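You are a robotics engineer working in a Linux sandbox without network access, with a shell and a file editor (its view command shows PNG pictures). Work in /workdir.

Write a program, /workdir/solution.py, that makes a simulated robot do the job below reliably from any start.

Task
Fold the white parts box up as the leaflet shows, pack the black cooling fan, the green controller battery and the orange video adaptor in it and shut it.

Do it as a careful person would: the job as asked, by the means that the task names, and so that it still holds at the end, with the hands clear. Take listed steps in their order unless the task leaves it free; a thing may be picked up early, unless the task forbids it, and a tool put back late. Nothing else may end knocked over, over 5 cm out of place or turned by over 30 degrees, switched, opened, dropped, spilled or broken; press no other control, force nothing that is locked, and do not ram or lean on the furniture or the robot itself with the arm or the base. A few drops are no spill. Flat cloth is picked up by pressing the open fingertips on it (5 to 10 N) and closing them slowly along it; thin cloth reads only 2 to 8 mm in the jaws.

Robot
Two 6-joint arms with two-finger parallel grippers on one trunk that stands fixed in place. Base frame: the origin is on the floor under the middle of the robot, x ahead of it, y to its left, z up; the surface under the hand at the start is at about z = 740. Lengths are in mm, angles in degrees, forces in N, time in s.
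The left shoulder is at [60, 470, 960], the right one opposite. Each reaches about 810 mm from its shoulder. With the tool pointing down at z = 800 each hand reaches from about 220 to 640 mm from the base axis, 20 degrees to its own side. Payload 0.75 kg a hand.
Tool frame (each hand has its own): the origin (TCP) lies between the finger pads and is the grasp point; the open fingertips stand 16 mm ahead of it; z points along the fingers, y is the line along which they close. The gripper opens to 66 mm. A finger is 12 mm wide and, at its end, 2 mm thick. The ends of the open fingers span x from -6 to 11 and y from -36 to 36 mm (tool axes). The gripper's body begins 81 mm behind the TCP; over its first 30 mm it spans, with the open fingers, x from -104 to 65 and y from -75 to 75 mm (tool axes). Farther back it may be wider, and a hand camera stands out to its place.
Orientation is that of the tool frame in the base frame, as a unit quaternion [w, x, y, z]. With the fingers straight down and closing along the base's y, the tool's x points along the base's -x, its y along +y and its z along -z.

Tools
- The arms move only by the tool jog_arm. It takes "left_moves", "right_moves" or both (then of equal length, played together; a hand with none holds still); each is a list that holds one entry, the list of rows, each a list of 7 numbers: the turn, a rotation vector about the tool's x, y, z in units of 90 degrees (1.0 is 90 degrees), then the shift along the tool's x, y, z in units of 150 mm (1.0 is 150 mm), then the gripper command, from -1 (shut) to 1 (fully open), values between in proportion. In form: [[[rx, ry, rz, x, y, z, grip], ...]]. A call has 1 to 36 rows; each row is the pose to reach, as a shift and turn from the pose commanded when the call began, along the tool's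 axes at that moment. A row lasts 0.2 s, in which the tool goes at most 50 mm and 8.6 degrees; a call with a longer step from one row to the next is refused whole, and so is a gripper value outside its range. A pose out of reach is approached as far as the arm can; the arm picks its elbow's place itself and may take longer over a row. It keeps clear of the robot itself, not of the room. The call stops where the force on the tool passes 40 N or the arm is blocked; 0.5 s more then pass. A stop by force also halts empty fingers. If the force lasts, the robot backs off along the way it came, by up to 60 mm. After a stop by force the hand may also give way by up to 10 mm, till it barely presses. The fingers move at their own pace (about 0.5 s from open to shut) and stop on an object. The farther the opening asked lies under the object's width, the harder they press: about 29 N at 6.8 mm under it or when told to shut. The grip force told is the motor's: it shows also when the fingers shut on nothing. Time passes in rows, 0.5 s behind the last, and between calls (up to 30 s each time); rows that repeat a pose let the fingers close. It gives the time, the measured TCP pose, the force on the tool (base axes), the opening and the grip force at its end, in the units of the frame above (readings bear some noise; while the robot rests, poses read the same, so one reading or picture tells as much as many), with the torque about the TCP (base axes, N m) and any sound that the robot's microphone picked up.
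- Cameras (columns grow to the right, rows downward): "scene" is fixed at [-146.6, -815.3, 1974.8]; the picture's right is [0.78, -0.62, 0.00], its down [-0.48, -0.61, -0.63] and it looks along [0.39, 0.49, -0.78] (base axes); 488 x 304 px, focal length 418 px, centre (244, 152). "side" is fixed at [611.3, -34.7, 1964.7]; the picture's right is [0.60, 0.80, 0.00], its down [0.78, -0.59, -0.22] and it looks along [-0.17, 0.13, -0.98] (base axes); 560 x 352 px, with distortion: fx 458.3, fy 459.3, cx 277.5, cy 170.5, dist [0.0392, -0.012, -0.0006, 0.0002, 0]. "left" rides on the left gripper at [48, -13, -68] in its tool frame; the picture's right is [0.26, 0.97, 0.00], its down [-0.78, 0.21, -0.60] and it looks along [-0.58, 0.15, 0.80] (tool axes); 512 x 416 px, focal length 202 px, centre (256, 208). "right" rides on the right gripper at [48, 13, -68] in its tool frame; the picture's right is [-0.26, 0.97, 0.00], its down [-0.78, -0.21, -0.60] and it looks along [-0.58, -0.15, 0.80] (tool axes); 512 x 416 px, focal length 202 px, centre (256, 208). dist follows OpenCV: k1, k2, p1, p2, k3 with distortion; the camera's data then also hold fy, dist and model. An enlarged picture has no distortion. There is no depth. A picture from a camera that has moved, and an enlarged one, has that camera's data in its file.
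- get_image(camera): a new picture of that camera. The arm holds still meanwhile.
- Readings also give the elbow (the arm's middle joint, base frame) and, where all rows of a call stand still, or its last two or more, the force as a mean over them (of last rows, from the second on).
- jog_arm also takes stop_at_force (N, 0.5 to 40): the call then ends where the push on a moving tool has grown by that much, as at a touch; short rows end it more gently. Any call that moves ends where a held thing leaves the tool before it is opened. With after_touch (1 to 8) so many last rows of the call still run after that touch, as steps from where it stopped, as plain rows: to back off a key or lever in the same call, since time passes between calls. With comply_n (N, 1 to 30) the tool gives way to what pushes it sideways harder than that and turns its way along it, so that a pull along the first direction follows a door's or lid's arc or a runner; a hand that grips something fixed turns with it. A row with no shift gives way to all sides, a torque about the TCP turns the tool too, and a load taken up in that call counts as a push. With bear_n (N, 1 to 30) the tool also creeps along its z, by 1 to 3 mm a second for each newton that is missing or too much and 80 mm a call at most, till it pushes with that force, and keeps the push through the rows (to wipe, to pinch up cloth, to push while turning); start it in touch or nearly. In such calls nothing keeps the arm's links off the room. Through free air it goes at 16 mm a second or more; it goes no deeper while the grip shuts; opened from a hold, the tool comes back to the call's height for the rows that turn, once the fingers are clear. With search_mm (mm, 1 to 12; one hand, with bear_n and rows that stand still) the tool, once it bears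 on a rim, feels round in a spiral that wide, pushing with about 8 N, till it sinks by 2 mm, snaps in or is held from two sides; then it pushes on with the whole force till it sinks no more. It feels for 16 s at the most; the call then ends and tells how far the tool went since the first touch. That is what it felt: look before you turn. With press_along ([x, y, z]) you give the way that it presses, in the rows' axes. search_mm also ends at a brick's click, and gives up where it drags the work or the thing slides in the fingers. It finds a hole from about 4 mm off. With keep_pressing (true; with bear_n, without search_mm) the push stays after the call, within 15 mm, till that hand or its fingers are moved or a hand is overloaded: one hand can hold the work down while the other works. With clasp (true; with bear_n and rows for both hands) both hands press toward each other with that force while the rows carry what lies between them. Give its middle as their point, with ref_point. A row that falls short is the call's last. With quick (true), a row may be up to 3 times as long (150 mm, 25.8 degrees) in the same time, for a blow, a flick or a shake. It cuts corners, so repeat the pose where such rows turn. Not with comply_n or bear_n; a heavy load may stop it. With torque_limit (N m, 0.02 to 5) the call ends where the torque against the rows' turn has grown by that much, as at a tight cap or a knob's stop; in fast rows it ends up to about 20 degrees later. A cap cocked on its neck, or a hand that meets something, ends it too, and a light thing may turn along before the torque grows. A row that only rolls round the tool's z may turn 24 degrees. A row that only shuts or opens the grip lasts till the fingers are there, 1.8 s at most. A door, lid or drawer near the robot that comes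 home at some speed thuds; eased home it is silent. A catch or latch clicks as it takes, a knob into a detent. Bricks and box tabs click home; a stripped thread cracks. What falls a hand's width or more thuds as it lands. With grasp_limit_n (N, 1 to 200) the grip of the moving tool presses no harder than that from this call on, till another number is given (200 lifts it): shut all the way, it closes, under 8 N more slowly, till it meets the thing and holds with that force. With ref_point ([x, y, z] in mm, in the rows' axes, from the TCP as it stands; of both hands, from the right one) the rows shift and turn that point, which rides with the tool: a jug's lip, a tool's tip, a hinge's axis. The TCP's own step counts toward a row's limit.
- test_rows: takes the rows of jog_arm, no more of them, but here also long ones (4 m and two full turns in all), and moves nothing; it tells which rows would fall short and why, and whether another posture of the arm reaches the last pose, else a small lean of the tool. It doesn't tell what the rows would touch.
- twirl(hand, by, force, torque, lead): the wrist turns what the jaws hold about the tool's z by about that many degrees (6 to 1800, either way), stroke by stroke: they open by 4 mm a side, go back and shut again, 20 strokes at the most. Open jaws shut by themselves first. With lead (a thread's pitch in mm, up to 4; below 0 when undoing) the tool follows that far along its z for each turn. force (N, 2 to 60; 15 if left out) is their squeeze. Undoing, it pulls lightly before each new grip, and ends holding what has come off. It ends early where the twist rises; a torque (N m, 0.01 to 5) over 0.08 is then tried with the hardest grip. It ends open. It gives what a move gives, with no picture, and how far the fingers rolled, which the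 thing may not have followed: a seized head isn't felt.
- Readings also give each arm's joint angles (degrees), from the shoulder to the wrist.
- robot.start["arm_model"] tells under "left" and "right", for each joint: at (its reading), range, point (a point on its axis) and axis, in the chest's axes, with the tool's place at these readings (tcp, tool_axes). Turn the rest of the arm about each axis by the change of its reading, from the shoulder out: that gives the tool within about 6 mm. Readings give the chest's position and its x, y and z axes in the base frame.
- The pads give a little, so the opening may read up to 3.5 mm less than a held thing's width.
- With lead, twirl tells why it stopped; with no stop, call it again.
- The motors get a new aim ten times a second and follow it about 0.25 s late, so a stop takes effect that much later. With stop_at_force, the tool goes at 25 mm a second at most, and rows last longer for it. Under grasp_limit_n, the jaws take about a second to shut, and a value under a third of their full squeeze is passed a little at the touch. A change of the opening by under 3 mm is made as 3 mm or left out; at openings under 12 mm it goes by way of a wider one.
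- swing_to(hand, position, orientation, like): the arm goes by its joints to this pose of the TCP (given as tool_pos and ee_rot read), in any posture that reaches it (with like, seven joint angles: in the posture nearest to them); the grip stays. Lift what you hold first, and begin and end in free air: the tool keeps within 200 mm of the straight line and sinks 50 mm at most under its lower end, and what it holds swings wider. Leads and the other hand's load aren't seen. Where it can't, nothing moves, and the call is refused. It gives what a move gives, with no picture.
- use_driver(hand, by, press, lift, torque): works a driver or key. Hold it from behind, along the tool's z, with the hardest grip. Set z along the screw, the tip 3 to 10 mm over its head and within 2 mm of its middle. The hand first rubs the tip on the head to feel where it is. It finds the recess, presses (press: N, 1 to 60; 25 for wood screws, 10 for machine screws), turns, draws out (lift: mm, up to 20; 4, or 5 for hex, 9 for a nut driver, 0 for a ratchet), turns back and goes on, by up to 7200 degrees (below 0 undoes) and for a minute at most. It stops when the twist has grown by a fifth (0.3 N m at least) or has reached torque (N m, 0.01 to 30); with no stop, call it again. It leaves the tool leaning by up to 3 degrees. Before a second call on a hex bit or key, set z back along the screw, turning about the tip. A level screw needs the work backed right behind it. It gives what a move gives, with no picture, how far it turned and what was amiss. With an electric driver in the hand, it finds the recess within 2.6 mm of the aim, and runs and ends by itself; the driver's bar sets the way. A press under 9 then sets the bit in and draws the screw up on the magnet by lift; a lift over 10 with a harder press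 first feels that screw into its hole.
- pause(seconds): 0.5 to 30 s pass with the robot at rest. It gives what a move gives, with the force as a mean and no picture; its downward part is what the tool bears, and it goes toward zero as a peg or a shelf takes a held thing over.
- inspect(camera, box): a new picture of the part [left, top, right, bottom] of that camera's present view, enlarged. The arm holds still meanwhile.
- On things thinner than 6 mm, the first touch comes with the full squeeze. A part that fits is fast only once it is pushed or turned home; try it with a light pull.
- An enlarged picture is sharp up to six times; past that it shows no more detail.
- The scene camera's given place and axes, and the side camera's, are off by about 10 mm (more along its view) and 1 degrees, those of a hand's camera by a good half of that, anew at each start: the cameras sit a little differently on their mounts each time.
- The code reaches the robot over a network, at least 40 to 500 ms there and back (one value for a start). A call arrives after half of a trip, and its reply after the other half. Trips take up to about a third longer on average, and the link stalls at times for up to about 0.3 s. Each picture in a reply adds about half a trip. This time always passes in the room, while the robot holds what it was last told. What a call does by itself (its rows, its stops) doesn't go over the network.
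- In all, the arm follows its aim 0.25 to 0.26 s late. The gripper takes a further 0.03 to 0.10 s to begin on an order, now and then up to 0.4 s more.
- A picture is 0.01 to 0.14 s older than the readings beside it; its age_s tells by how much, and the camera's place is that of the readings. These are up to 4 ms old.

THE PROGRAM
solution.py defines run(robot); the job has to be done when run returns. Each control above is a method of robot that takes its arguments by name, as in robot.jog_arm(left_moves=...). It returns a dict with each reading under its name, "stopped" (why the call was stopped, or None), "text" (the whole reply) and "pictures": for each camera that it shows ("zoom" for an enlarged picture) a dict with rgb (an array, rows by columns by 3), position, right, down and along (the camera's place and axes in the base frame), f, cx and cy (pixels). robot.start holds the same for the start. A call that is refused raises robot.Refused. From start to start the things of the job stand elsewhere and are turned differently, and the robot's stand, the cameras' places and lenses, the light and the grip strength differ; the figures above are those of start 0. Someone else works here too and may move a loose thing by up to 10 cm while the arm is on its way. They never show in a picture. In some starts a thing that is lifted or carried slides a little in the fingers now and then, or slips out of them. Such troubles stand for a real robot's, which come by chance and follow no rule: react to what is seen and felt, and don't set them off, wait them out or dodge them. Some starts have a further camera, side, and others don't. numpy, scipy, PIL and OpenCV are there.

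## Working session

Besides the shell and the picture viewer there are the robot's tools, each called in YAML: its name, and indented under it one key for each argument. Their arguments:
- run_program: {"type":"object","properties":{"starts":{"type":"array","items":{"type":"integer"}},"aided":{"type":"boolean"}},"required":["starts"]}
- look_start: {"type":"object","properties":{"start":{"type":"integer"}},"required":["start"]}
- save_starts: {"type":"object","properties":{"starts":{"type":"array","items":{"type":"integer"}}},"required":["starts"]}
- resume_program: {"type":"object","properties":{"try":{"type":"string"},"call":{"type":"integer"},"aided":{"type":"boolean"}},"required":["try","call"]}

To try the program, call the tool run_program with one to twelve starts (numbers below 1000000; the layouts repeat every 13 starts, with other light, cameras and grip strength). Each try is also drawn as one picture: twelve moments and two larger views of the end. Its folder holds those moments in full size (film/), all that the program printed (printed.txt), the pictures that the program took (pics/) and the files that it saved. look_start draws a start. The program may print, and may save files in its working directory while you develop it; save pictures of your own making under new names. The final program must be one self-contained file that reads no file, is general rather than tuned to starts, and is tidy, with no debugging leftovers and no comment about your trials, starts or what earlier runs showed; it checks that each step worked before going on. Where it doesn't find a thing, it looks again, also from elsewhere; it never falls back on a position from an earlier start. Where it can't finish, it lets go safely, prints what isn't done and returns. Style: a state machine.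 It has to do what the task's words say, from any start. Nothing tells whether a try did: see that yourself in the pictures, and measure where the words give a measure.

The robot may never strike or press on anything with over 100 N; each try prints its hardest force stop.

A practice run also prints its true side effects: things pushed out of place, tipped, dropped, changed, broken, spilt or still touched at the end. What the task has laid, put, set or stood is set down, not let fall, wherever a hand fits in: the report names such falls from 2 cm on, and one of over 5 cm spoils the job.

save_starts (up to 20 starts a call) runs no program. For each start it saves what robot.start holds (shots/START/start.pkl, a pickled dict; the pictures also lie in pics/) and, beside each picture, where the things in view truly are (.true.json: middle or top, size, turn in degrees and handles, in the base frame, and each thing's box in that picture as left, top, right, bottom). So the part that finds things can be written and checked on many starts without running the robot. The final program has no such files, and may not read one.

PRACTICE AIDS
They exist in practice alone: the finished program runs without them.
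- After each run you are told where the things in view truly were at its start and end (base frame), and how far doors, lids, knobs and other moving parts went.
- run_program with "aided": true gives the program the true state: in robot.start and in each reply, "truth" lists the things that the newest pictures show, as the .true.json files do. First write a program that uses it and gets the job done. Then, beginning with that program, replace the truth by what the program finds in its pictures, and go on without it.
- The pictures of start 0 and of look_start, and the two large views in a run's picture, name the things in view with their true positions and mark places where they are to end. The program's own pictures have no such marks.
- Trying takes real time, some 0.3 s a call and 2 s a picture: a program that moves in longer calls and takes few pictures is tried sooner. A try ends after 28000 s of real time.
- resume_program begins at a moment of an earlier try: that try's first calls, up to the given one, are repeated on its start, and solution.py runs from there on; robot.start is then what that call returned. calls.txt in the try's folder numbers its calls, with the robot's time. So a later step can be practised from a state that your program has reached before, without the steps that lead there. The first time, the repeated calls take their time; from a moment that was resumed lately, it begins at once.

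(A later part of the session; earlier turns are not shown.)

```bash
cd /workdir; cat src/c_vision.py src/d_look.py
```

```text
# ---------------------------------------------------------------- vision

class View:
    """A picture, with the place and the axes (right, down, along) of its camera."""

    def __init__(self, picture, place=None, axes=None):
        self.rgb, self.focal = picture['rgb'], picture['f']
        self.centre = vec(picture['cx'], picture['cy']) - 0.5
        told = np.column_stack([picture['right'], picture['down'], picture['along']])
        self.place = np.array(picture['position'], float) if place is None else place
        self.axes = orthonormal(told) if axes is None else axes
        grey = cv2.GaussianBlur(self.rgb.astype(np.float32).mean(2), (0, 0), 0.7)
        self.grey = grey / np.percentile(grey, 88)
        dark = cv2.morphologyEx(np.uint8(self.grey < 0.38), cv2.MORPH_OPEN, np.ones((7, 7), np.uint8))
        self.usable = cv2.erode(1 - dark, np.ones((7, 7), np.uint8), borderValue=0)
        self.slope = np.dstack([cv2.Sobel(self.grey, cv2.CV_32F, *d, scale=1 / 8) for d in ((1, 0), (0, 1))])
        self.slope *= self.usable[..., None] / (np.linalg.norm(self.slope, axis=2, keepdims=True) + 0.03)

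    def project(self, points):
        seen = (points - self.place) @ self.axes
        return seen[..., :2] / np.maximum(seen[..., 2:], 1.0) * self.focal + self.centre

    def ray_to(self, pixels, height):
        """Where the rays through these pixels reach that height."""
        rays = np.concatenate([(pixels - self.centre) / self.focal, np.ones_like(pixels[..., :1])], -1) @ self.axes.T
        return self.place + rays * (height - self.place[2]) / np.minimum(rays[..., 2:], -1e-3)

    def sample(self, image, pixels, order=1):
        return map_coordinates(image, [pixels[..., 1], pixels[..., 0]], order=order)

    def normals(self, points, tangents, darker):
        """The edges' pixels, and their normals in the picture, toward the darker side."""
        pixels = self.project(points)
        normals = unit(self.project(points + tangents * 0.3) - pixels + 1e-9)[:, ::-1] * (1, -1)
        side = ((self.project(points + darker * 0.3) - pixels) * normals).sum(1)
        return pixels, normals * np.where(side < 0, -1, 1)[:, None]

    def steps(self, pixels, normals, certain, reach, masked=True, least=0.02):
        """How far along its normal the picture's edge lies from each pixel (nan if there is none)."""
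        offsets = np.arange(-reach - 0.75, reach + 0.76, 0.25)
        line = pixels[:, None] + normals[:, None] * offsets[:, None]
        grey = self.sample(self.grey, line)
        drop = grey[:, :-4] - grey[:, 4:]
        drop = np.where(certain[:, None], drop, np.abs(drop))
        if masked:
            drop *= self.sample(self.usable, line[:, 2:-2], 0)
        before, here, after = drop[:, :-2], drop[:, 1:-1], drop[:, 2:]
        peaks = (here >= before) & (here > after) & (here > least)
        score = peaks * np.minimum(here, 4 * least) * np.exp(-(offsets[3:-3] / reach) ** 2)
        best = score.argmax(1)
        return np.where(score.max(1) > 0, offsets[3:-3][best], np.nan)

    def leverage(self, points, normals):
        """By how many pixels along its normal each point moves for a millimetre in the room."""
        seen = (points - self.place) @ self.axes
        depth = np.maximum(seen[:, 2:], 1.0)
        return np.c_[normals, -(normals * seen[:, :2] / depth).sum(1)] * self.focal / depth @ self.axes.T

    def move(self, shift, turn):
        self.place, self.axes = self.place + shift, from_rotvec(turn) @ self.axes


def twist_columns(points, leverage, pivot):
    """Pixels moved for a shift (mm) and for a turn about the pivot (degrees)."""
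    return np.c_[leverage, np.radians(np.cross(points - pivot, leverage))]


def robust_step(J, offsets, reach, prior, moved):
    """One Gauss-Newton step that ignores stray edges and keeps the total near zero by the prior's information."""
    found = ~np.isnan(offsets)
    J, offsets, step = J[found], offsets[found], np.zeros(len(moved))
    noise = max(0.7, reach / 3)
    for _ in range(4):
        weight = 1 / (noise ** 2 + (offsets - J @ step) ** 2) ** 2 * noise ** 2
        information = J.T @ (J * weight[:, None])
        step = np.linalg.solve(information + prior, J.T @ (weight * offsets) - prior @ moved)
    return step, information


class EdgeMap:
    """The edges of a view, blurred to about that many millimetres, for scoring guesses. Edges at the known points
    count for nothing, and a guess loses the toll wherever it expects an edge."""

    def __init__(self, view, box, blur, known=(), toll=0.0):
        self.view, free = view, view.usable.copy()
        scale = view.focal / np.linalg.norm(box.middle - view.place)
        for pixel in np.clip(view.project(np.reshape(known, (-1, 3))), -99, 9999).round().astype(int).tolist():
            cv2.circle(free, pixel, 3, 0, -1)
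        x, y = np.moveaxis(view.slope, 2, 0)
        layers = np.dstack([x, y, x * x - y * y, 2 * x * y, np.full_like(x, -toll)]) * free[..., None]
        self.layers = np.pad(cv2.GaussianBlur(layers, (0, 0), max(0.8, 0.6 * blur * scale)), ((1, 1), (1, 1), (0, 0)))

    def score(self, box, names, shifts=np.zeros((1, 3)), every=1):
        """How well these panels of the box fit the picture, for each of the shifts."""
        view = self.view
        points, tangents, darker, certain, _ = (column[::every] for column in box.edges(view.place, names))
        (x, y), pixels = view.normals(points, tangents, darker)[1].T, view.project(points + shifts[:, None])
        length = np.minimum(np.linalg.norm(view.project(points + tangents) - view.project(points), axis=1), 1)
        pattern = [-x * certain, -y * certain, (x * x - y * y) * ~certain, 2 * x * y * ~certain, np.ones_like(x)]
        column, row = np.moveaxis(np.clip(pixels + 1.5, 0, vec(*self.layers.shape[1::-1]) - 1).astype(int), 2, 0)
        return np.einsum('spk,kp->s', self.layers[row, column], pattern * length)


def search_box(view, box, shift, turn, step, count=1, names=PANELS):
    """The best places for the box within that shift and turn of where it is thought to be."""
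    edges, steps, turns = EdgeMap(view, box, step), np.arange(-(shift // step), shift // step + 1) * step, step / 3
    shifts, found = np.stack(np.meshgrid(steps, steps, [0.0]), -1).reshape(-1, 3), []
    for yaw in box.yaw + np.arange(-(turn // turns), turn // turns + 1) * turns:
        score = edges.score(box.placed(*box.middle[:2], yaw), names, shifts, 1 + int(step // 4))
        found.append((score.max(), *(box.middle + shifts[score.argmax()])[:2], yaw))
    return [box.placed(*place) for _, *place in sorted(found, reverse=True)[:count]]


def search_angle(view, box, name, low, high):
    """Sets a crease to the angle within that range which fits the picture best."""
    (R, t), (points, _, cut) = box.frames()[name], SAMPLES[name]
    others = box.edges(view.place, [other for other in PANELS if other not in CARRIED[name]])[0]
    edges, scores = EdgeMap(view, box, 1.5, np.r_[others, points[~cut] @ R.T + t], 0.15), {}
    for angle in np.arange(low, high + 1, 2.0):
        box.fold(name, angle)
        scores[angle] = edges.score(box, CARRIED[name])[0]
    box.fold(name, max(scores, key=scores.get))


def loose_panels(doubts):
    return [name for name in CREASES if any(name in CARRIED['top' if other == 'inner' else other] for other in doubts)]


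def box_prior(doubts, shift):
    """The information held beforehand on the box's shift, its turn and its creases."""
    creases = [8.0 if name in loose_panels(doubts) else 1.0 for name in CREASES]
    return np.diag(1 / np.r_[shift, shift, 0.8, 0.2, 0.2, shift / 3, creases] ** 2)


def box_columns(box, points, leverage, owners):
    """Pixels moved for a shift of the box, for a turn, and for folding at each crease."""
    return np.c_[twist_columns(points, leverage, box.middle), (box.turning(points, owners) * leverage).sum(2).T]


def refine_box(view, box, prior):
    """Moves and folds the box till it fits the picture. Gives how many of its edge points show, and how many fit."""
    view, moved = copy.copy(view), np.zeros(len(prior))
    for reach in (4, 3, 2, 2):
        points, leverage, offsets, owners = measure_edges(view, box, reach)
        step = robust_step(box_columns(box, points, leverage, owners), offsets, reach, prior, moved)[0]
        moved += step
        box.middle[:2], box.yaw = box.middle[:2] + step[:2], box.yaw + step[5]
        for name, change in zip(CREASES, step[6:]):
            box.angle[name] += change
        tilt = -vec(*step[3:5], 0)
        view.move(np.cross(np.radians(tilt), view.place - box.middle) - Z * step[2], tilt)
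    return len(offsets), np.sum(np.abs(offsets) < 1.0)


def fit_box(view, box, doubts, shift, turn):
    """The box as the view shows it, how many edge points fit, and their share. doubts: the range of angles for each
    crease that has been worked on."""
    steady, fits = [name for name in PANELS if name not in loose_panels(doubts)], []
    for guess in search_box(view, box, shift, turn, 4 if shift < 50 else 9, 3, steady):
        guess = search_box(view, guess, min(shift, 5), min(turn, 1.5), 1.5, 1, steady)[0]
        for name, limits in list(doubts.items()) * min(2, len(doubts)):
            search_angle(view, guess, name, *limits)
        shown, fitting = refine_box(view, guess, box_prior(doubts, 4.0))
        fits.append((3 * fitting - shown, guess, fitting, fitting / max(shown, 1)))
    return max(fits, key=lambda fit: fit[0])[1:]


def vagueness(view, box, doubts):
    """How uncertain the box's place and the doubtful creases would stay after a picture from there."""
    points, tangents, darker, certain, owners = box.edges(view.place)
    pixels, normals = view.normals(points, tangents, darker)
    weight, frames = view.sample(view.usable, pixels, 0) * np.where(certain, 0.3, 0.12), box.frames()
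    for name in loose_panels(doubts):
        weight[owners == name] *= np.minimum(2.5 * np.abs(unit(view.place - points[owners == name]) @ frames[name][0][:, 2]), 1)
    J = box_columns(box, points, view.leverage(points, normals), owners) * weight[:, None]
    spread = np.sqrt(np.diag(np.linalg.inv(J.T @ J + box_prior(doubts, 15.0))))
    return spread[[0, 1, 5, 5]].sum() + sum(spread[6 + CREASES.index(name)] for name in doubts) / 2


def measure_edges(view, box, reach):
    """The box's edges in the picture: points, leverage, distance to the true edge, and panels."""
    points, tangents, darker, certain, names = box.edges(view.place)
    pixels, normals = view.normals(points, tangents, darker)
    use = view.sample(view.usable, pixels, 0) > 0
    offsets = view.steps(pixels[use], normals[use], certain[use], reach)
    return points[use], view.leverage(points[use], normals[use]), offsets, names[use]


def fit_camera(view, box, reaches):
    """Moves the view's camera till the box fits its picture. Gives the number of edge points that fit,
    their share, and the information that they hold."""
    prior, moved = np.diag(1 / vec(40, 40, 40, 8, 8, 8) ** 2), np.zeros(6)
    for reach in reaches:
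        points, leverage, offsets, _ = measure_edges(view, box, reach)
        step, information = robust_step(-twist_columns(points, leverage, view.place), offsets, reach, prior, moved)
        view.move(step[:3], step[3:])
        moved += step
    fitting = np.sum(np.abs(offsets) < 0.8)
    return fitting, fitting / max(len(offsets), 1), information


def finger_outline(opening):
    """The outline of the fingertips as the hand's camera sees it, in the tool's axes."""
    rows = []
    for side in (-1, 1):
        inside = vec(0, side * (opening / 2 + 2), 6)
        for start, way, lengths in (((7.0, 0.3, 16), (0.213, 0.414, -1), np.arange(2, 30, 1.5)),
                                    ((-3.2, 0, 16), (-0.324, 0.081, -1), np.arange(2, 30, 1.5)),
                                    ((-3.2, 0, 16), (1, 0, 0), np.linspace(1.5, 8.7, 6))):
            for length in lengths:
                point = (np.add(start, np.multiply(way, length)) + Y * opening / 2) * (1, side, 1)
                rows.append([*point, *np.multiply(way, (1, side, 1)), *(inside - point)])
    return np.hsplit(np.array(rows), 3)


def fit_mount(shots, place, axes):
    """Where a hand's camera sits on the tool, from pictures of the fingers, and the share of their outline that
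    fits. shots: (picture, opening)."""
    prior, fits = np.diag(1 / vec(9, 6, 9, 0.4, 0.4, 0.4) ** 2), []
    for depth in (0, -12, 12):
        views = [(View(picture, place + depth * axes[:, 2], axes), finger_outline(w)) for picture, w in shots]
        moved = np.r_[depth * axes[:, 2], 0, 0, 0]
        for reach in (16, 16, 12, 8, 5, 3, 2, 2):
            rows, offsets = [], []
            for view, (points, tangents, darker) in views:
                pixels, normals = view.normals(points, tangents, darker)
                offsets.append(view.steps(pixels, normals, np.ones(len(points), bool), reach, False, 0.1))
                rows.append(-twist_columns(points, view.leverage(points, normals), view.place))
            step = robust_step(np.vstack(rows), np.concatenate(offsets), reach, prior, moved)[0]
            moved += step
            for view, _ in views:
                view.move(step[:3], step[3:])
        fits.append((view.place, view.axes, np.mean(np.abs(np.concatenate(offsets)) < 0.8)))
    return max(fits, key=lambda fit: fit[2])



def colour_masks(view, name):
    """Where the picture has the thing's colour, by a strict measure and by looser ones."""
    colours = cv2.GaussianBlur(view.rgb.astype(np.float32), (0, 0), 0.6) + 4
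    red, green, blue = np.moveaxis(colours / np.median(colours[view.usable > 0], axis=0), 2, 0)
    if name == 'battery':
        return [(green > level * red) & (green > 1.08 * blue) for level in (1.5, 1.28)]
    if name == 'adaptor':
        return [(red > level * blue) & (red > 1.3 * green) for level in (2.2, 1.7)]
    return [np.maximum(np.maximum(red, green), blue) < level for level in (0.4, 0.5, 0.6, 0.7)]


def fit_item(view, name, outline, floor):
    """The thing whose shape comes nearest to that outline in the picture, and by how many pixels it misses."""
    ways = np.c_[cos(np.arange(0, 360, 10)), sin(np.arange(0, 360, 10))].T
    extent = (outline @ ways).max(0) + 0.3
    (x, y), _, yaw = cv2.minAreaRect(np.float32(view.ray_to(outline, TABLE + floor + HEIGHT / 2)[:, :2]))
    fit = min((least_squares(lambda at: (view.project(Item(name, *at, floor).corners()) @ ways).max(0) - extent,
                             (x, y, yaw + turn), method='lm', max_nfev=40) for turn in (0, 90)), key=lambda fit: fit.cost)
    return Item(name, *fit.x, floor), np.sqrt(np.mean(fit.fun ** 2))


def find_item(view, name, box):
    """The thing where the picture shows it whole, or None."""
    (length, width, *_), fits = THINGS[name], []
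    for mask in colour_masks(view, name):
        mask = cv2.morphologyEx(np.uint8(mask), cv2.MORPH_CLOSE, np.ones((3, 3), np.uint8))
        for contour in cv2.findContours(mask, cv2.RETR_EXTERNAL, cv2.CHAIN_APPROX_NONE)[0]:
            outline = contour[:, 0].astype(float)
            footprint = view.ray_to(outline, TABLE + HEIGHT / 2)
            short, long = sorted(cv2.minAreaRect(np.float32(footprint[:, :2]))[1])
            solid = cv2.contourArea(contour) > max(150, 0.8 * cv2.contourArea(cv2.convexHull(contour)))
            if solid and 0.85 * width < short and 0.85 * length < long < length + 36:
                floor = CARD * Item(name, *footprint.mean(0)[:2], 0).inside(box)
                item, miss = fit_item(view, name, outline, floor)
                hub, ring = (view.sample(view.grey, view.project(item.middle + Z * HEIGHT + radius * np.r_[[X, Y, -X, -Y]]))
                             for radius in (6, 17))
                if name != 'fan' or np.median(hub) > 1.6 * np.median(ring):
                    fits.append((miss / (0.5 + 1.2 * view.focal / np.linalg.norm(item.middle - view.place)), item))
    miss, item = min(fits, key=lambda fit: fit[0], default=(1, None))
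    return item if miss < 1 else None


# ---------------------------------------------------------------- looking

SIGHT = unit(vec(-0.25, 0, 1))      # the way, in the tool's axes, in which its camera sees clear of the fingers


def apart(q, other):
    return np.linalg.norm((q - other) * (1, 1.5, 1, 0.7, 1, 0.3))


def viewpoints(rig, arm, target, near, far, spread, room=25, count=60):
    """Postures with that much room about them, from which the hand's camera looks at about the target."""
    uniform, things, found = rig.random.uniform, rig.box.spheres(), []
    z = unit(np.c_[uniform(-0.9, 0.9, (5000, 2)), -np.ones(5000)])
    y = unit(np.cross(z, uniform(-1, 1, z.shape) * (1, 1, 0)))
    axes = np.stack([np.cross(y, z), y, z], -1)
    cameras = target + uniform(-spread, spread, z.shape) * (1, 1, 0) - axes @ SIGHT * uniform(near, far, (len(z), 1))
    postures = arm.true.estimate(cameras - axes @ arm.mount[0], axes, 565)
    for q in postures[(arm.true.margin(postures) > 6) & (postures[:, 4] > 12) & (np.abs(postures[:, 3]) < 100)]:
        if len(found) < count and rig.clearance(arm, q, things) > room:
            found.append(q)
    return found


def visit(rig, arm, postures, most):
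    """Takes pictures from so many of these postures, in their order, leaving out those that are like an earlier one."""
    rig.open(arm)
    visited = []
    for q in postures:
        if len(visited) < most and all(apart(q, other) > 25 for other in visited):
            visited.append(q)
            try:
                rig.travel(arm, q)
            except Unreachable:
                continue
            yield rig.view(arm)


def note_items(rig, view):
    """Takes note of the things that the picture shows; gives their names."""
    found = {name: find_item(view, name, rig.box) for name in THINGS}
    found = {name: item for name, item in found.items() if item and np.linalg.norm(item.middle - view.place) < 480}
    rig.items.update(found)
    rig.far_limit = max([rig.far_limit] + [item.middle[0] + 30 for item in found.values()])
    return list(found)


def sight_box(rig, view, doubts, shift, turn):
    """Takes the box as the picture shows it; tells whether it was recognised."""
    box, count, share = fit_box(view, rig.box, doubts, shift, turn)
    if count < 70 or share < 0.55:
        return False
    rig.box = box
    return True


def survey(rig, arm):
    """Measures the box, and the creases that are in doubt, from where they show best; if need be from elsewhere,
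    searching more widely."""
    box, frames = rig.box, rig.box.frames()
    spots = [frames[name][0] @ SAMPLES[name][0].mean(0) + frames[name][1] for name in rig.doubts]
    postures = viewpoints(rig, arm, np.mean([box.middle, *spots, *spots], 0), 200, 330, 40)
    postures.sort(key=lambda q: vagueness(arm.foreseen(q), box, rig.doubts) + apart(q, arm.q) / 250)
    shifted = {name: (max(0, box.folded(name) - 24), box.folded(name) + 24) for name in CREASES
               if name != 'top' and box.folded(name) > 10}
    for attempt, view in enumerate(visit(rig, arm, postures, 5)):
        note_items(rig, view)
        doubts = rig.doubts if attempt < 2 else {**shifted, **rig.doubts}
        if sight_box(rig, view, doubts, 28, 9) or sight_box(rig, view, rig.doubts, 130, 33):
            rig.doubts = {}
            return
    raise Failed('the box does not show as it should')


def find_thing(rig, name):
    """Looks for a thing: first where it was last seen, then all over the table."""
    spots = [rig.items[name].middle] if name in rig.items else []
    spots += [vec(x, y, TABLE) for x, y in ((470, -150), (590, -170), (340, -120), (560, 40), (360, 60), (470, -320),
                                            (470, 220), (470, 400))]
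    for spot in spots:
        arm = rig.right if spot[1] < 70 else rig.left
        rig.park(rig.other(arm))
        postures = viewpoints(rig, arm, spot, 260, 360, 15)
        postures.sort(key=lambda q: apart(q, arm.q) / 300 + unit(spot - arm.camera(q)[0])[2])
        for view in visit(rig, arm, postures, 2):
            if name in note_items(rig, view):
                return
    raise Failed(f'the {name} does not show')
```

```bash
cd /workdir; cat src/d_arm.py src/e_calib.py
```

```text
# ---------------------------------------------------------------- the arms

TIP = vec(2, 0, 16)                                 # between the fingertips, in the tool's axes
OPEN = 66.0
STIFFNESS = vec(65, 265, 255, 85, 150, 30)          # of each joint, N m per radian
SAG = vec(0, 0.137, 0.11, 0.6, 0.3, 0)              # degrees per N m of the arm's weight
FRICTION = vec(0.09, 0.29, 0.24, 0.18, 0.22, 0.2)   # degrees, without load
MOST_FELT = 28.0                                    # force and friction together stay well under the robot's stop
STAND_FRONT, STAND_TOP, BASE_RADIUS = 185.0, 835.0, 125.0
TABLE_END = 475.0


def hand_spheres(side, opening):
    """The hand as spheres (x, y, z, radius) in the tool's axes: the fingers first."""
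    spheres = [(x, k * (opening / 2 + y), z, r) for k in (-1, 1)
               for x, y, z, r in ((2, 1, 12, 4), (2, 4, 2, 6), (1, 8, -12, 9), (0, 14, -30, 13), (-3, 21, -55, 19))]
    spheres += [(x, y, -103, 22) for x in (-12, 8) for y in (-55, -28, 0, 28, 55)]
    spheres += [(-50, 0, -120, 20), (-80, 0, -108, 28), (53, -13 * side, -75, 16), (35, -8 * side, -98, 10),
                (0, 0, -140, 30), (0, 0, -175, 30)]
    return np.array(spheres, float)


def gap(a, b):
    return (np.linalg.norm(a[:, None, :3] - b[:, :3], axis=2) - a[:, None, 3] - b[:, 3]).min()


class Arm:
    """One arm: what it reads, where it truly is, and what it has been told."""

    def __init__(self, name, start):
        self.name, self.side = name, 1 if name == 'left' else -1
        self.chain = self.true = Chain(start['arm_model'][name], np.array(start['chest position']))
        self.read(start)
        view = View(start['pictures'][name])
        self.mount = (view.place - self.reading[0]) @ self.reading[1], self.reading[1].T @ view.axes
        self.sightings, self.error, self.open_view = [], np.zeros(18), view
        self.grip, self.heading, self.command = float(np.clip(self.opening, 0, OPEN)), np.zeros(6), self.reading
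        self.stay()

    def read(self, reply):
        self.reading = np.array(reply[self.name + '_tool_pos']), from_quat(reply[self.name + '_ee_rot'])
        self.q = self.chain.solve(*self.reading, np.array(reply[self.name + '_joint angles'])[Chain.JOINTS])[0]
        self.force = np.array(reply[self.name + '_force'])
        self.opening, self.squeeze = reply[self.name + '_opening'], reply[self.name + '_grasp_force']

    def stay(self):
        """Takes the measured pose as the commanded one."""
        self.goal_q, self.push, self.trim = self.q.copy(), np.zeros(3), np.zeros(6)

    def at(self, point=TIP):
        p, R = self.true.pose(self.q)
        return p + R @ point

    @property
    def axes(self):
        return self.true.pose(self.q)[1]

    def goal(self, point=TIP):
        p, R = self.true.pose(self.goal_q)
        return p + R @ point

    @property
    def goal_axes(self):
        return self.true.pose(self.goal_q)[1]

    def camera(self, q, chain=None):
        p, R = (chain or self.true).pose(q)
        return p + R @ self.mount[0], R @ self.mount[1]

    def foreseen(self, q):
        """A view from that posture, which tells where things would show and what the open fingers would hide."""
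        view = copy.copy(self.open_view)
        view.place, view.axes = self.camera(q)
        return view

    def spheres(self, q, opening=OPEN):
        p, R, joints, _ = self.true.links(q)
        hand = hand_spheres(self.side, opening)
        links = [(*(joints[a] + (joints[b] - joints[a]) * t), r)
                 for a, b, r in ((1, 2, 38), (2, 4, 33)) for t in np.linspace(0.2, 1, 8)]
        return np.vstack([np.c_[hand[:, :3] @ R.T + p, hand[:, 3]], links])

    def posture(self, tip, R):
        """The joint angles that reach this pose with room to spare, or None."""
        q = self.true.estimate(tip - R @ TIP, R)
        if self.true.margin(q) > 0:
            q, miss = self.true.solve(tip - R @ TIP, R, q)
            if miss < 0.1 and self.true.margin(q) > 1.5 and q[4] > 5:
                return q
        return None

    def give(self, q):
        """By how many degrees each joint gives for a newton at the fingertips, along each axis of the room."""
        p, R, joints, axes = self.true.links(q)
        return np.degrees(np.cross(axes, p + R @ TIP - joints) / 1000 / STIFFNESS[:, None])

    def sag(self, q):
        """By how many degrees each joint gives under the arm's weight."""
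        p, R, joints, axes = self.true.links(q)
        masses = ((0.69, joints[2], 2), (0.58, joints[4], 4), (0.8, p - 110 * R[:, 2], 6))
        return SAG * 9.81e-3 * sum(mass * np.cross(axes, point - joints)[:, 2] * (np.arange(6) < count)
                                   for mass, point, count in masses)

    def aim(self, q, push):
        """The joint command that brings the soft arm to q and makes it push with that force."""
        self.heading = np.clip(self.heading + (q - self.goal_q) / 0.08, -1, 1)
        self.goal_q, self.push = q, push
        axes, give = self.true.links(q)[3], self.give(q)
        load = self.sag(q) + give @ push
        rub = (FRICTION + 0.5 * np.abs(load)) * self.heading
        if np.any(push):
            wrench = np.c_[give, np.degrees(axes / STIFFNESS[:, None]) * 0.1]
            felt = push + np.linalg.solve(wrench.T @ wrench + 1e-5 * np.eye(6), wrench.T @ rub)[:3]
            along = felt @ unit(push)
            rub -= give @ unit(push) * max(0, along - np.sqrt(max(MOST_FELT ** 2 - felt @ felt + along ** 2, 150)))
        return q + load + rub + self.trim


class Path:
    """Rows of a fifth of a second for one arm, from its present goal on."""

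    def __init__(self, arm):
        self.arm, self.rows = arm, []
        self.q, self.grip, self.push = arm.goal_q, arm.grip, arm.push

    def to(self, place=None, axes=None, grip=None, push=None, point=TIP, speed=120, turn=30, rows=1):
        """Takes that point of the tool straight to the place, while the tool turns to the axes."""
        p, R = self.arm.true.pose(self.q)
        start, first_grip, first_push = p + R @ point, self.grip, self.push
        shift = np.zeros(3) if place is None else place - start
        spin = np.zeros(3) if axes is None else rotvec(R.T @ axes)
        self.grip = first_grip if grip is None else float(np.clip(grip, 0, OPEN))
        self.push = first_push if push is None else np.asarray(push, float)
        count = max(rows, int(np.ceil(max(np.linalg.norm(shift) / speed, np.linalg.norm(spin) / turn,
                                          np.linalg.norm(self.push - first_push) / 40) * 5 - 1e-3)))
        for share in np.arange(1, count + 1) / count:
            now = R @ from_rotvec(spin * share)
            self.q, miss = self.arm.true.solve(start + shift * share - now @ point, now, self.q)
            if miss > 1 or self.arm.true.margin(self.q) < 0.5:
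                raise Unreachable(f'the {self.arm.name} arm cannot reach {np.round(start + shift * share)}')
            self.rows.append((self.q, first_grip + (self.grip - first_grip) * share,
                              first_push + (self.push - first_push) * share))
        return self

    def swing(self, goal):
        """Goes to these joint angles, all joints together."""
        shares = np.linspace(0, 1, 41)
        poses = [self.arm.true.pose(self.q + (goal - self.q) * share) for share in shares]
        steps = [max(np.linalg.norm(p1 - p0) / 40, np.linalg.norm(rotvec(R0.T @ R1)) / 7.8, np.abs(goal - self.q).max() / 560)
                 for (p0, R0), (p1, R1) in zip(poses, poses[1:])]
        lengths = np.r_[0, np.cumsum(steps)]
        for share in np.interp(np.linspace(0, lengths[-1], int(lengths[-1]) + 2)[1:], lengths, shares):
            self.rows.append((self.q + (goal - self.q) * share, self.grip, self.push))
        self.q = self.rows[-1][0]
        return self

    def by(self, shift, **options):
        p, R = self.arm.true.pose(self.q)
        return self.to(p + R @ TIP + shift, **options)

    def wait(self, seconds):
        return self.to(rows=int(round(seconds * 5)))


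class Rig:
    """Both arms and the cameras."""

    def __init__(self, robot):
        self.robot, self.random = robot, np.random.default_rng(0)
        self.box, self.doubts, self.items, self.clicks = None, {}, {}, 0
        self.far_limit = 620.0      # what stands at the back of the table begins beyond this
        self.left, self.right = self.arms = Arm('left', robot.start), Arm('right', robot.start)
        for arm in self.arms:
            self.restate(arm)

    def other(self, arm):
        return self.right if arm is self.left else self.left

    def call(self, tool, **arguments):
        try:
            reply = getattr(self.robot, tool)(**arguments)
        except self.robot.Refused as refusal:
            raise Failed(f'{tool} was refused: {refusal}')
        self.clicks += sum(heard.count('click') for heard in re.findall('heard:(.*)', reply['text']))
        if 'left_tool_pos' in reply:
            for arm in self.arms:
                arm.read(reply)
        return reply

    def play(self, path, **options):
        """Plays the path. What shifts between the jaws as the card folds is no reason to stop."""
        arm, waiting = path.arm, list(path.rows)
        while waiting:
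            (p0, R0), rows = arm.command, []
            for q, arm.grip, push in waiting[:36]:
                p, R = arm.chain.pose(arm.aim(q, push))
                spin = rotvec(arm.command[1].T @ R)
                R = arm.command[1] @ from_rotvec(spin * min(1, 8.5 / (np.linalg.norm(spin) + 1e-9)))
                p = arm.command[0] + (p - arm.command[0]) * min(1, 49 / (np.linalg.norm(p - arm.command[0]) + 1e-9))
                arm.command = p, R
                rows.append([*(rotvec(R0.T @ R) / 90).tolist(), *((p - p0) @ R0 / 150).tolist(), arm.grip / 33 - 1])
            reply = self.call('jog_arm', **{arm.name + '_moves': [rows]}, **options)
            shifted = re.search(r'in row (\d+).*held thing left', reply['stopped'] or '')
            if reply['stopped']:
                self.restate(self.other(arm))
                self.go(self.other(arm))
            if reply['stopped'] or 'out of reach' in reply['text']:
                self.restate(arm)
                if not shifted:
                    arm.stay()
                    raise Stopped(reply['stopped']) if reply['stopped'] else Failed('a pose was out of reach')
            waiting = waiting[max(1, int(shifted[1]) - 1) if shifted else 36:]

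    def restate(self, arm):
        """Makes the commanded pose known again: the rows of a move count from it, and no reading tells it."""
        arm.command = arm.chain.pose(arm.q + arm.sag(arm.q))
        self.call('swing_to', hand=arm.name, position=arm.command[0].tolist(), orientation=to_quat(arm.command[1]),
                  like=np.insert(arm.q, 2, 0).tolist())

    def go(self, arm, place=None, axes=None, **options):
        self.play(Path(arm).to(place, axes, **options))

    def insist(self, arm, tolerance=1.2, most=12.0):
        """Commands the soft arm beyond its goal, by no more than so many millimetres, till it truly stands there."""
        for _ in range(4):
            if np.linalg.norm(arm.at() - arm.goal()) < tolerance:
                return True
            arm.trim = arm.trim + 0.7 * (arm.goal_q - arm.q)
            p, R = arm.true.pose(arm.goal_q + arm.trim)
            arm.trim *= min(1, most / np.linalg.norm(p + R @ TIP - arm.goal()))
            self.go(arm, rows=2)
        return np.linalg.norm(arm.at() - arm.goal()) < 2 * tolerance

    def pause(self, seconds):
        self.call('pause', seconds=seconds)

    def picture(self, camera):
        return self.call('get_image', camera=camera)['pictures'][camera]

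    def view(self, arm):
        picture = self.picture(arm.name)
        return View(picture, *arm.camera(arm.q))

    def room_gap(self, arm, centres, radii):
        """How far these spheres keep from the stand, the arm's own base and the leaflet."""
        x, y, z = np.moveaxis(centres, -1, 0)
        shoulder = arm.true.points[1]
        gaps = (np.hypot(np.maximum(x - STAND_FRONT, 0), np.maximum(z - STAND_TOP, 0)),
                np.hypot(x - shoulder[0], y - shoulder[1]) - BASE_RADIUS, self.far_limit + 0.35 * (z - TABLE) - x)
        return (np.min(gaps, axis=0) - radii).min(-1)

    def clearance(self, arm, q, things=None):
        """How far the arm keeps from the room, the things on the table and the other arm."""
        spheres, other = arm.spheres(q, arm.grip), self.other(arm)
        hand = spheres[:-16]
        gaps = [(hand[:, 2] - hand[:, 3]).min() - TABLE - 18, self.room_gap(arm, hand[:, :3], hand[:, 3]),
                gap(spheres, other.spheres(other.goal_q, other.grip)) - 15]
        return min(gaps + ([] if things is None else [gap(hand, things)]))

    def travel(self, arm, q):
        """Goes through free air to these joint angles, by way of higher poses where the direct way is not clear."""
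        things = None if self.box is None else self.box.spheres()
        need = min(15, self.clearance(arm, arm.goal_q, things) - 2, self.clearance(arm, q, things) - 2)

        def raised(start, lift):
            p, R = arm.true.pose(start)
            toward = unit((arm.true.points[1] - p) * (1, 1, 0)) if p[0] > 400 else np.zeros(3)
            return arm.true.solve(p + lift * (Z + toward / 3), R, start)[0]

        for up, down in ((0, 0), (70, 0), (0, 70), (70, 70), (150, 70), (70, 150), (150, 150), (230, 230)):
            route = [arm.goal_q] + [raised(arm.goal_q, up)] * bool(up) + [raised(q, down)] * bool(down) + [q]
            if all(arm.true.margin(b) > 1 and self.clearance(arm, a + (b - a) * share, things) >= need
                   for a, b in zip(route, route[1:]) for share in np.linspace(0, 1, 2 + int(np.abs(b - a).max() / 5))):
                path, arm.trim = Path(arm), np.zeros(6)
                for stop in route[1:]:
                    path.swing(stop)
                return self.play(path)
        raise Unreachable(f'the {arm.name} arm has no clear way')

    def reach(self, arm, tip, axes):
        q = arm.posture(tip, axes)
        if q is None:
            raise Unreachable(f'the {arm.name} arm cannot reach {np.round(tip)}')
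        self.travel(arm, q)

    def park(self, arm):
        spot = vec(320, 520 * arm.side, TABLE + 270)
        if np.linalg.norm(arm.goal() - spot) > 15:
            self.reach(arm, spot, frame(-Z, Y))

    def open(self, arm):
        if arm.grip < OPEN:
            self.play(Path(arm).to(grip=OPEN).wait(0.4), grasp_limit_n=200)

# ---------------------------------------------------------------- calibration on the flat blank

ERROR_SPREAD = np.r_[np.full(6, 4.0), np.full(3, 6.0), np.full(3, 0.7), np.full(3, 1.5), np.full(3, 0.4)]
VIEWS_PER_ARM = 10


def find_blank(rig):
    """The flat blank as the scene camera shows it."""
    view = View(rig.picture('scene'))
    box = search_box(view, search_box(view, Box(440, 120, 0), 360, 180, 15)[0], 15, 6, 4)[0]
    count, share, _ = fit_camera(view, box, (3, 2, 2))
    if count < 250 or share < 0.75:
        raise Failed('the flat box does not show in the scene camera')
    return box


def calibrate_mount(rig, arm):
    """Learns the camera's place on the hand; tells whether the fingers showed clearly enough for it."""
    shots = []
    for grip in (OPEN / 2, OPEN):
        rig.play(Path(arm).to(grip=grip).wait(0.6))
        shots.append((rig.picture(arm.name), arm.opening))
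    place, axes, share = fit_mount(shots, *arm.mount)
    if share > 0.75:
        arm.mount = place, axes
    return share > 0.75


def survey_postures(rig, arm):
    """Postures, as unlike each other as may be, from which the hand's camera sees much of the blank."""
    points, found = rig.box.edges(rig.box.at(0, 0, 1000))[0], []
    for q in viewpoints(rig, arm, rig.box.at(0, 65), 190, 380, 150, 45, 240):
        view, (tool, axes) = arm.foreseen(q), arm.true.pose(q)
        backdrop = view.ray_to(view.project(finger_outline(OPEN)[0] @ axes.T + tool), TABLE)
        found.append((np.mean(view.sample(view.usable, view.project(points), 0)) - view.axes[2, 2] / 2,
                      np.mean((backdrop[:, 0] > 260) & (backdrop[:, 1] < TABLE_END)), q))
    found = sorted(found, key=lambda entry: -entry[0])[:max(40, len(found) // 3)]
    chosen = [max(found, key=lambda entry: entry[0] + entry[1])[2]] if found else []
    while len(chosen) < min(len(found), VIEWS_PER_ARM + 4):
        chosen.append(max((q for *_, q in found), key=lambda q: min(apart(q, other) for other in chosen)))
    return chosen


def sight_blank(view, box, roughly):
    """The camera's pose in the blank's axes and its weight in the fit, or None if the blank is not recognised."""
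    fits = []
    for guess in search_box(view, box, *((110, 14, 10, 4) if roughly else (30, 4, 6, 2))):
        trial = copy.copy(view)
        trial.place, trial.axes = box.at(*guess.local(view.place)), box.axes @ guess.axes.T @ view.axes
        fits.append((*fit_camera(trial, box, (12, 12, 9, 7, 5, 3, 2, 2)), trial))
    count, share, information, view = max(fits, key=lambda fit: fit[0])
    if count < 120 or share < 0.75:
        return None
    turn = np.kron(np.eye(2), box.axes)
    spread = np.linalg.inv(turn.T @ information @ turn + 1e-6 * np.eye(6)) + np.diag(vec(.3, .3, .3, .08, .08, .08) ** 2)
    return box.local(view.place), box.axes.T @ view.axes, np.linalg.cholesky(np.linalg.inv(spread)).T


def fit_arms(rig, rough):
    """Finds both arms' errors and the blank's place from all sightings; gives each sighting's misfit."""
    def misfits(x):
        box, rows = Box(*x[:3]), []
        for arm, error in zip(rig.arms, x[3:].reshape(2, -1)):
            chain = arm.chain.corrected(error)
            for q, place, axes, weight in arm.sightings:
                here, axes_here = arm.camera(q, chain)
                rows.append(weight @ np.r_[box.local(here) - place, rotvec(box.axes.T @ axes_here @ axes.T)])
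        return np.array(rows)

    expected = np.r_[rough.middle[:2], rough.yaw, np.zeros(36)]
    spread = np.r_[30, 30, 2, ERROR_SPREAD, ERROR_SPREAD]

    def residuals(x):
        rows = misfits(x)
        return np.r_[(rows / (1 + (rows ** 2).mean(1, keepdims=True) / 9) ** 0.25).ravel(), (x - expected) / spread]

    start = np.r_[rig.box.middle[:2], rig.box.yaw, rig.left.error, rig.right.error]
    x = least_squares(residuals, start, x_scale=spread, method='lm', max_nfev=240, ftol=1e-3).x
    rig.box = Box(*x[:3])
    for arm, error in zip(rig.arms, x[3:].reshape(2, -1)):
        arm.error, arm.true = error, arm.chain.corrected(error)
    return np.sqrt((misfits(x) ** 2).mean(1))


def calibrate(rig):
    """Learns where the hands truly are, by looking at the flat blank from many sides."""
    for arm in reversed(rig.arms):
        rig.park(arm)
    rig.box = rough = find_blank(rig)
    for arm in reversed(rig.arms):
        arm.sightings, mounted = [], False
        for q in survey_postures(rig, arm):
            rig.travel(arm, q)
            mounted = mounted or calibrate_mount(rig, arm)
            sighting = sight_blank(rig.view(arm), rig.box, len(arm.sightings) < 4)
            if sighting:
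                arm.sightings.append((arm.q, *sighting))
                if len(arm.sightings) in (1, 2, 4, 6):
                    fit_arms(rig, rough)
            if len(arm.sightings) == VIEWS_PER_ARM:
                break
        if len(arm.sightings) < 6 or not mounted:
            raise Failed(f'the {arm.name} camera has too few views of the box')
        if arm is rig.right:
            rig.park(arm)
    misfit = fit_arms(rig, rough)
    rig.far_limit = max(rig.far_limit, rig.box.spheres()[:, 0].max() + 12)
    rig.note('misfit', misfit, rig.left.error, rig.right.error)
    if np.median(misfit) > 2.5:
        raise Failed('the views of the box do not agree')
```

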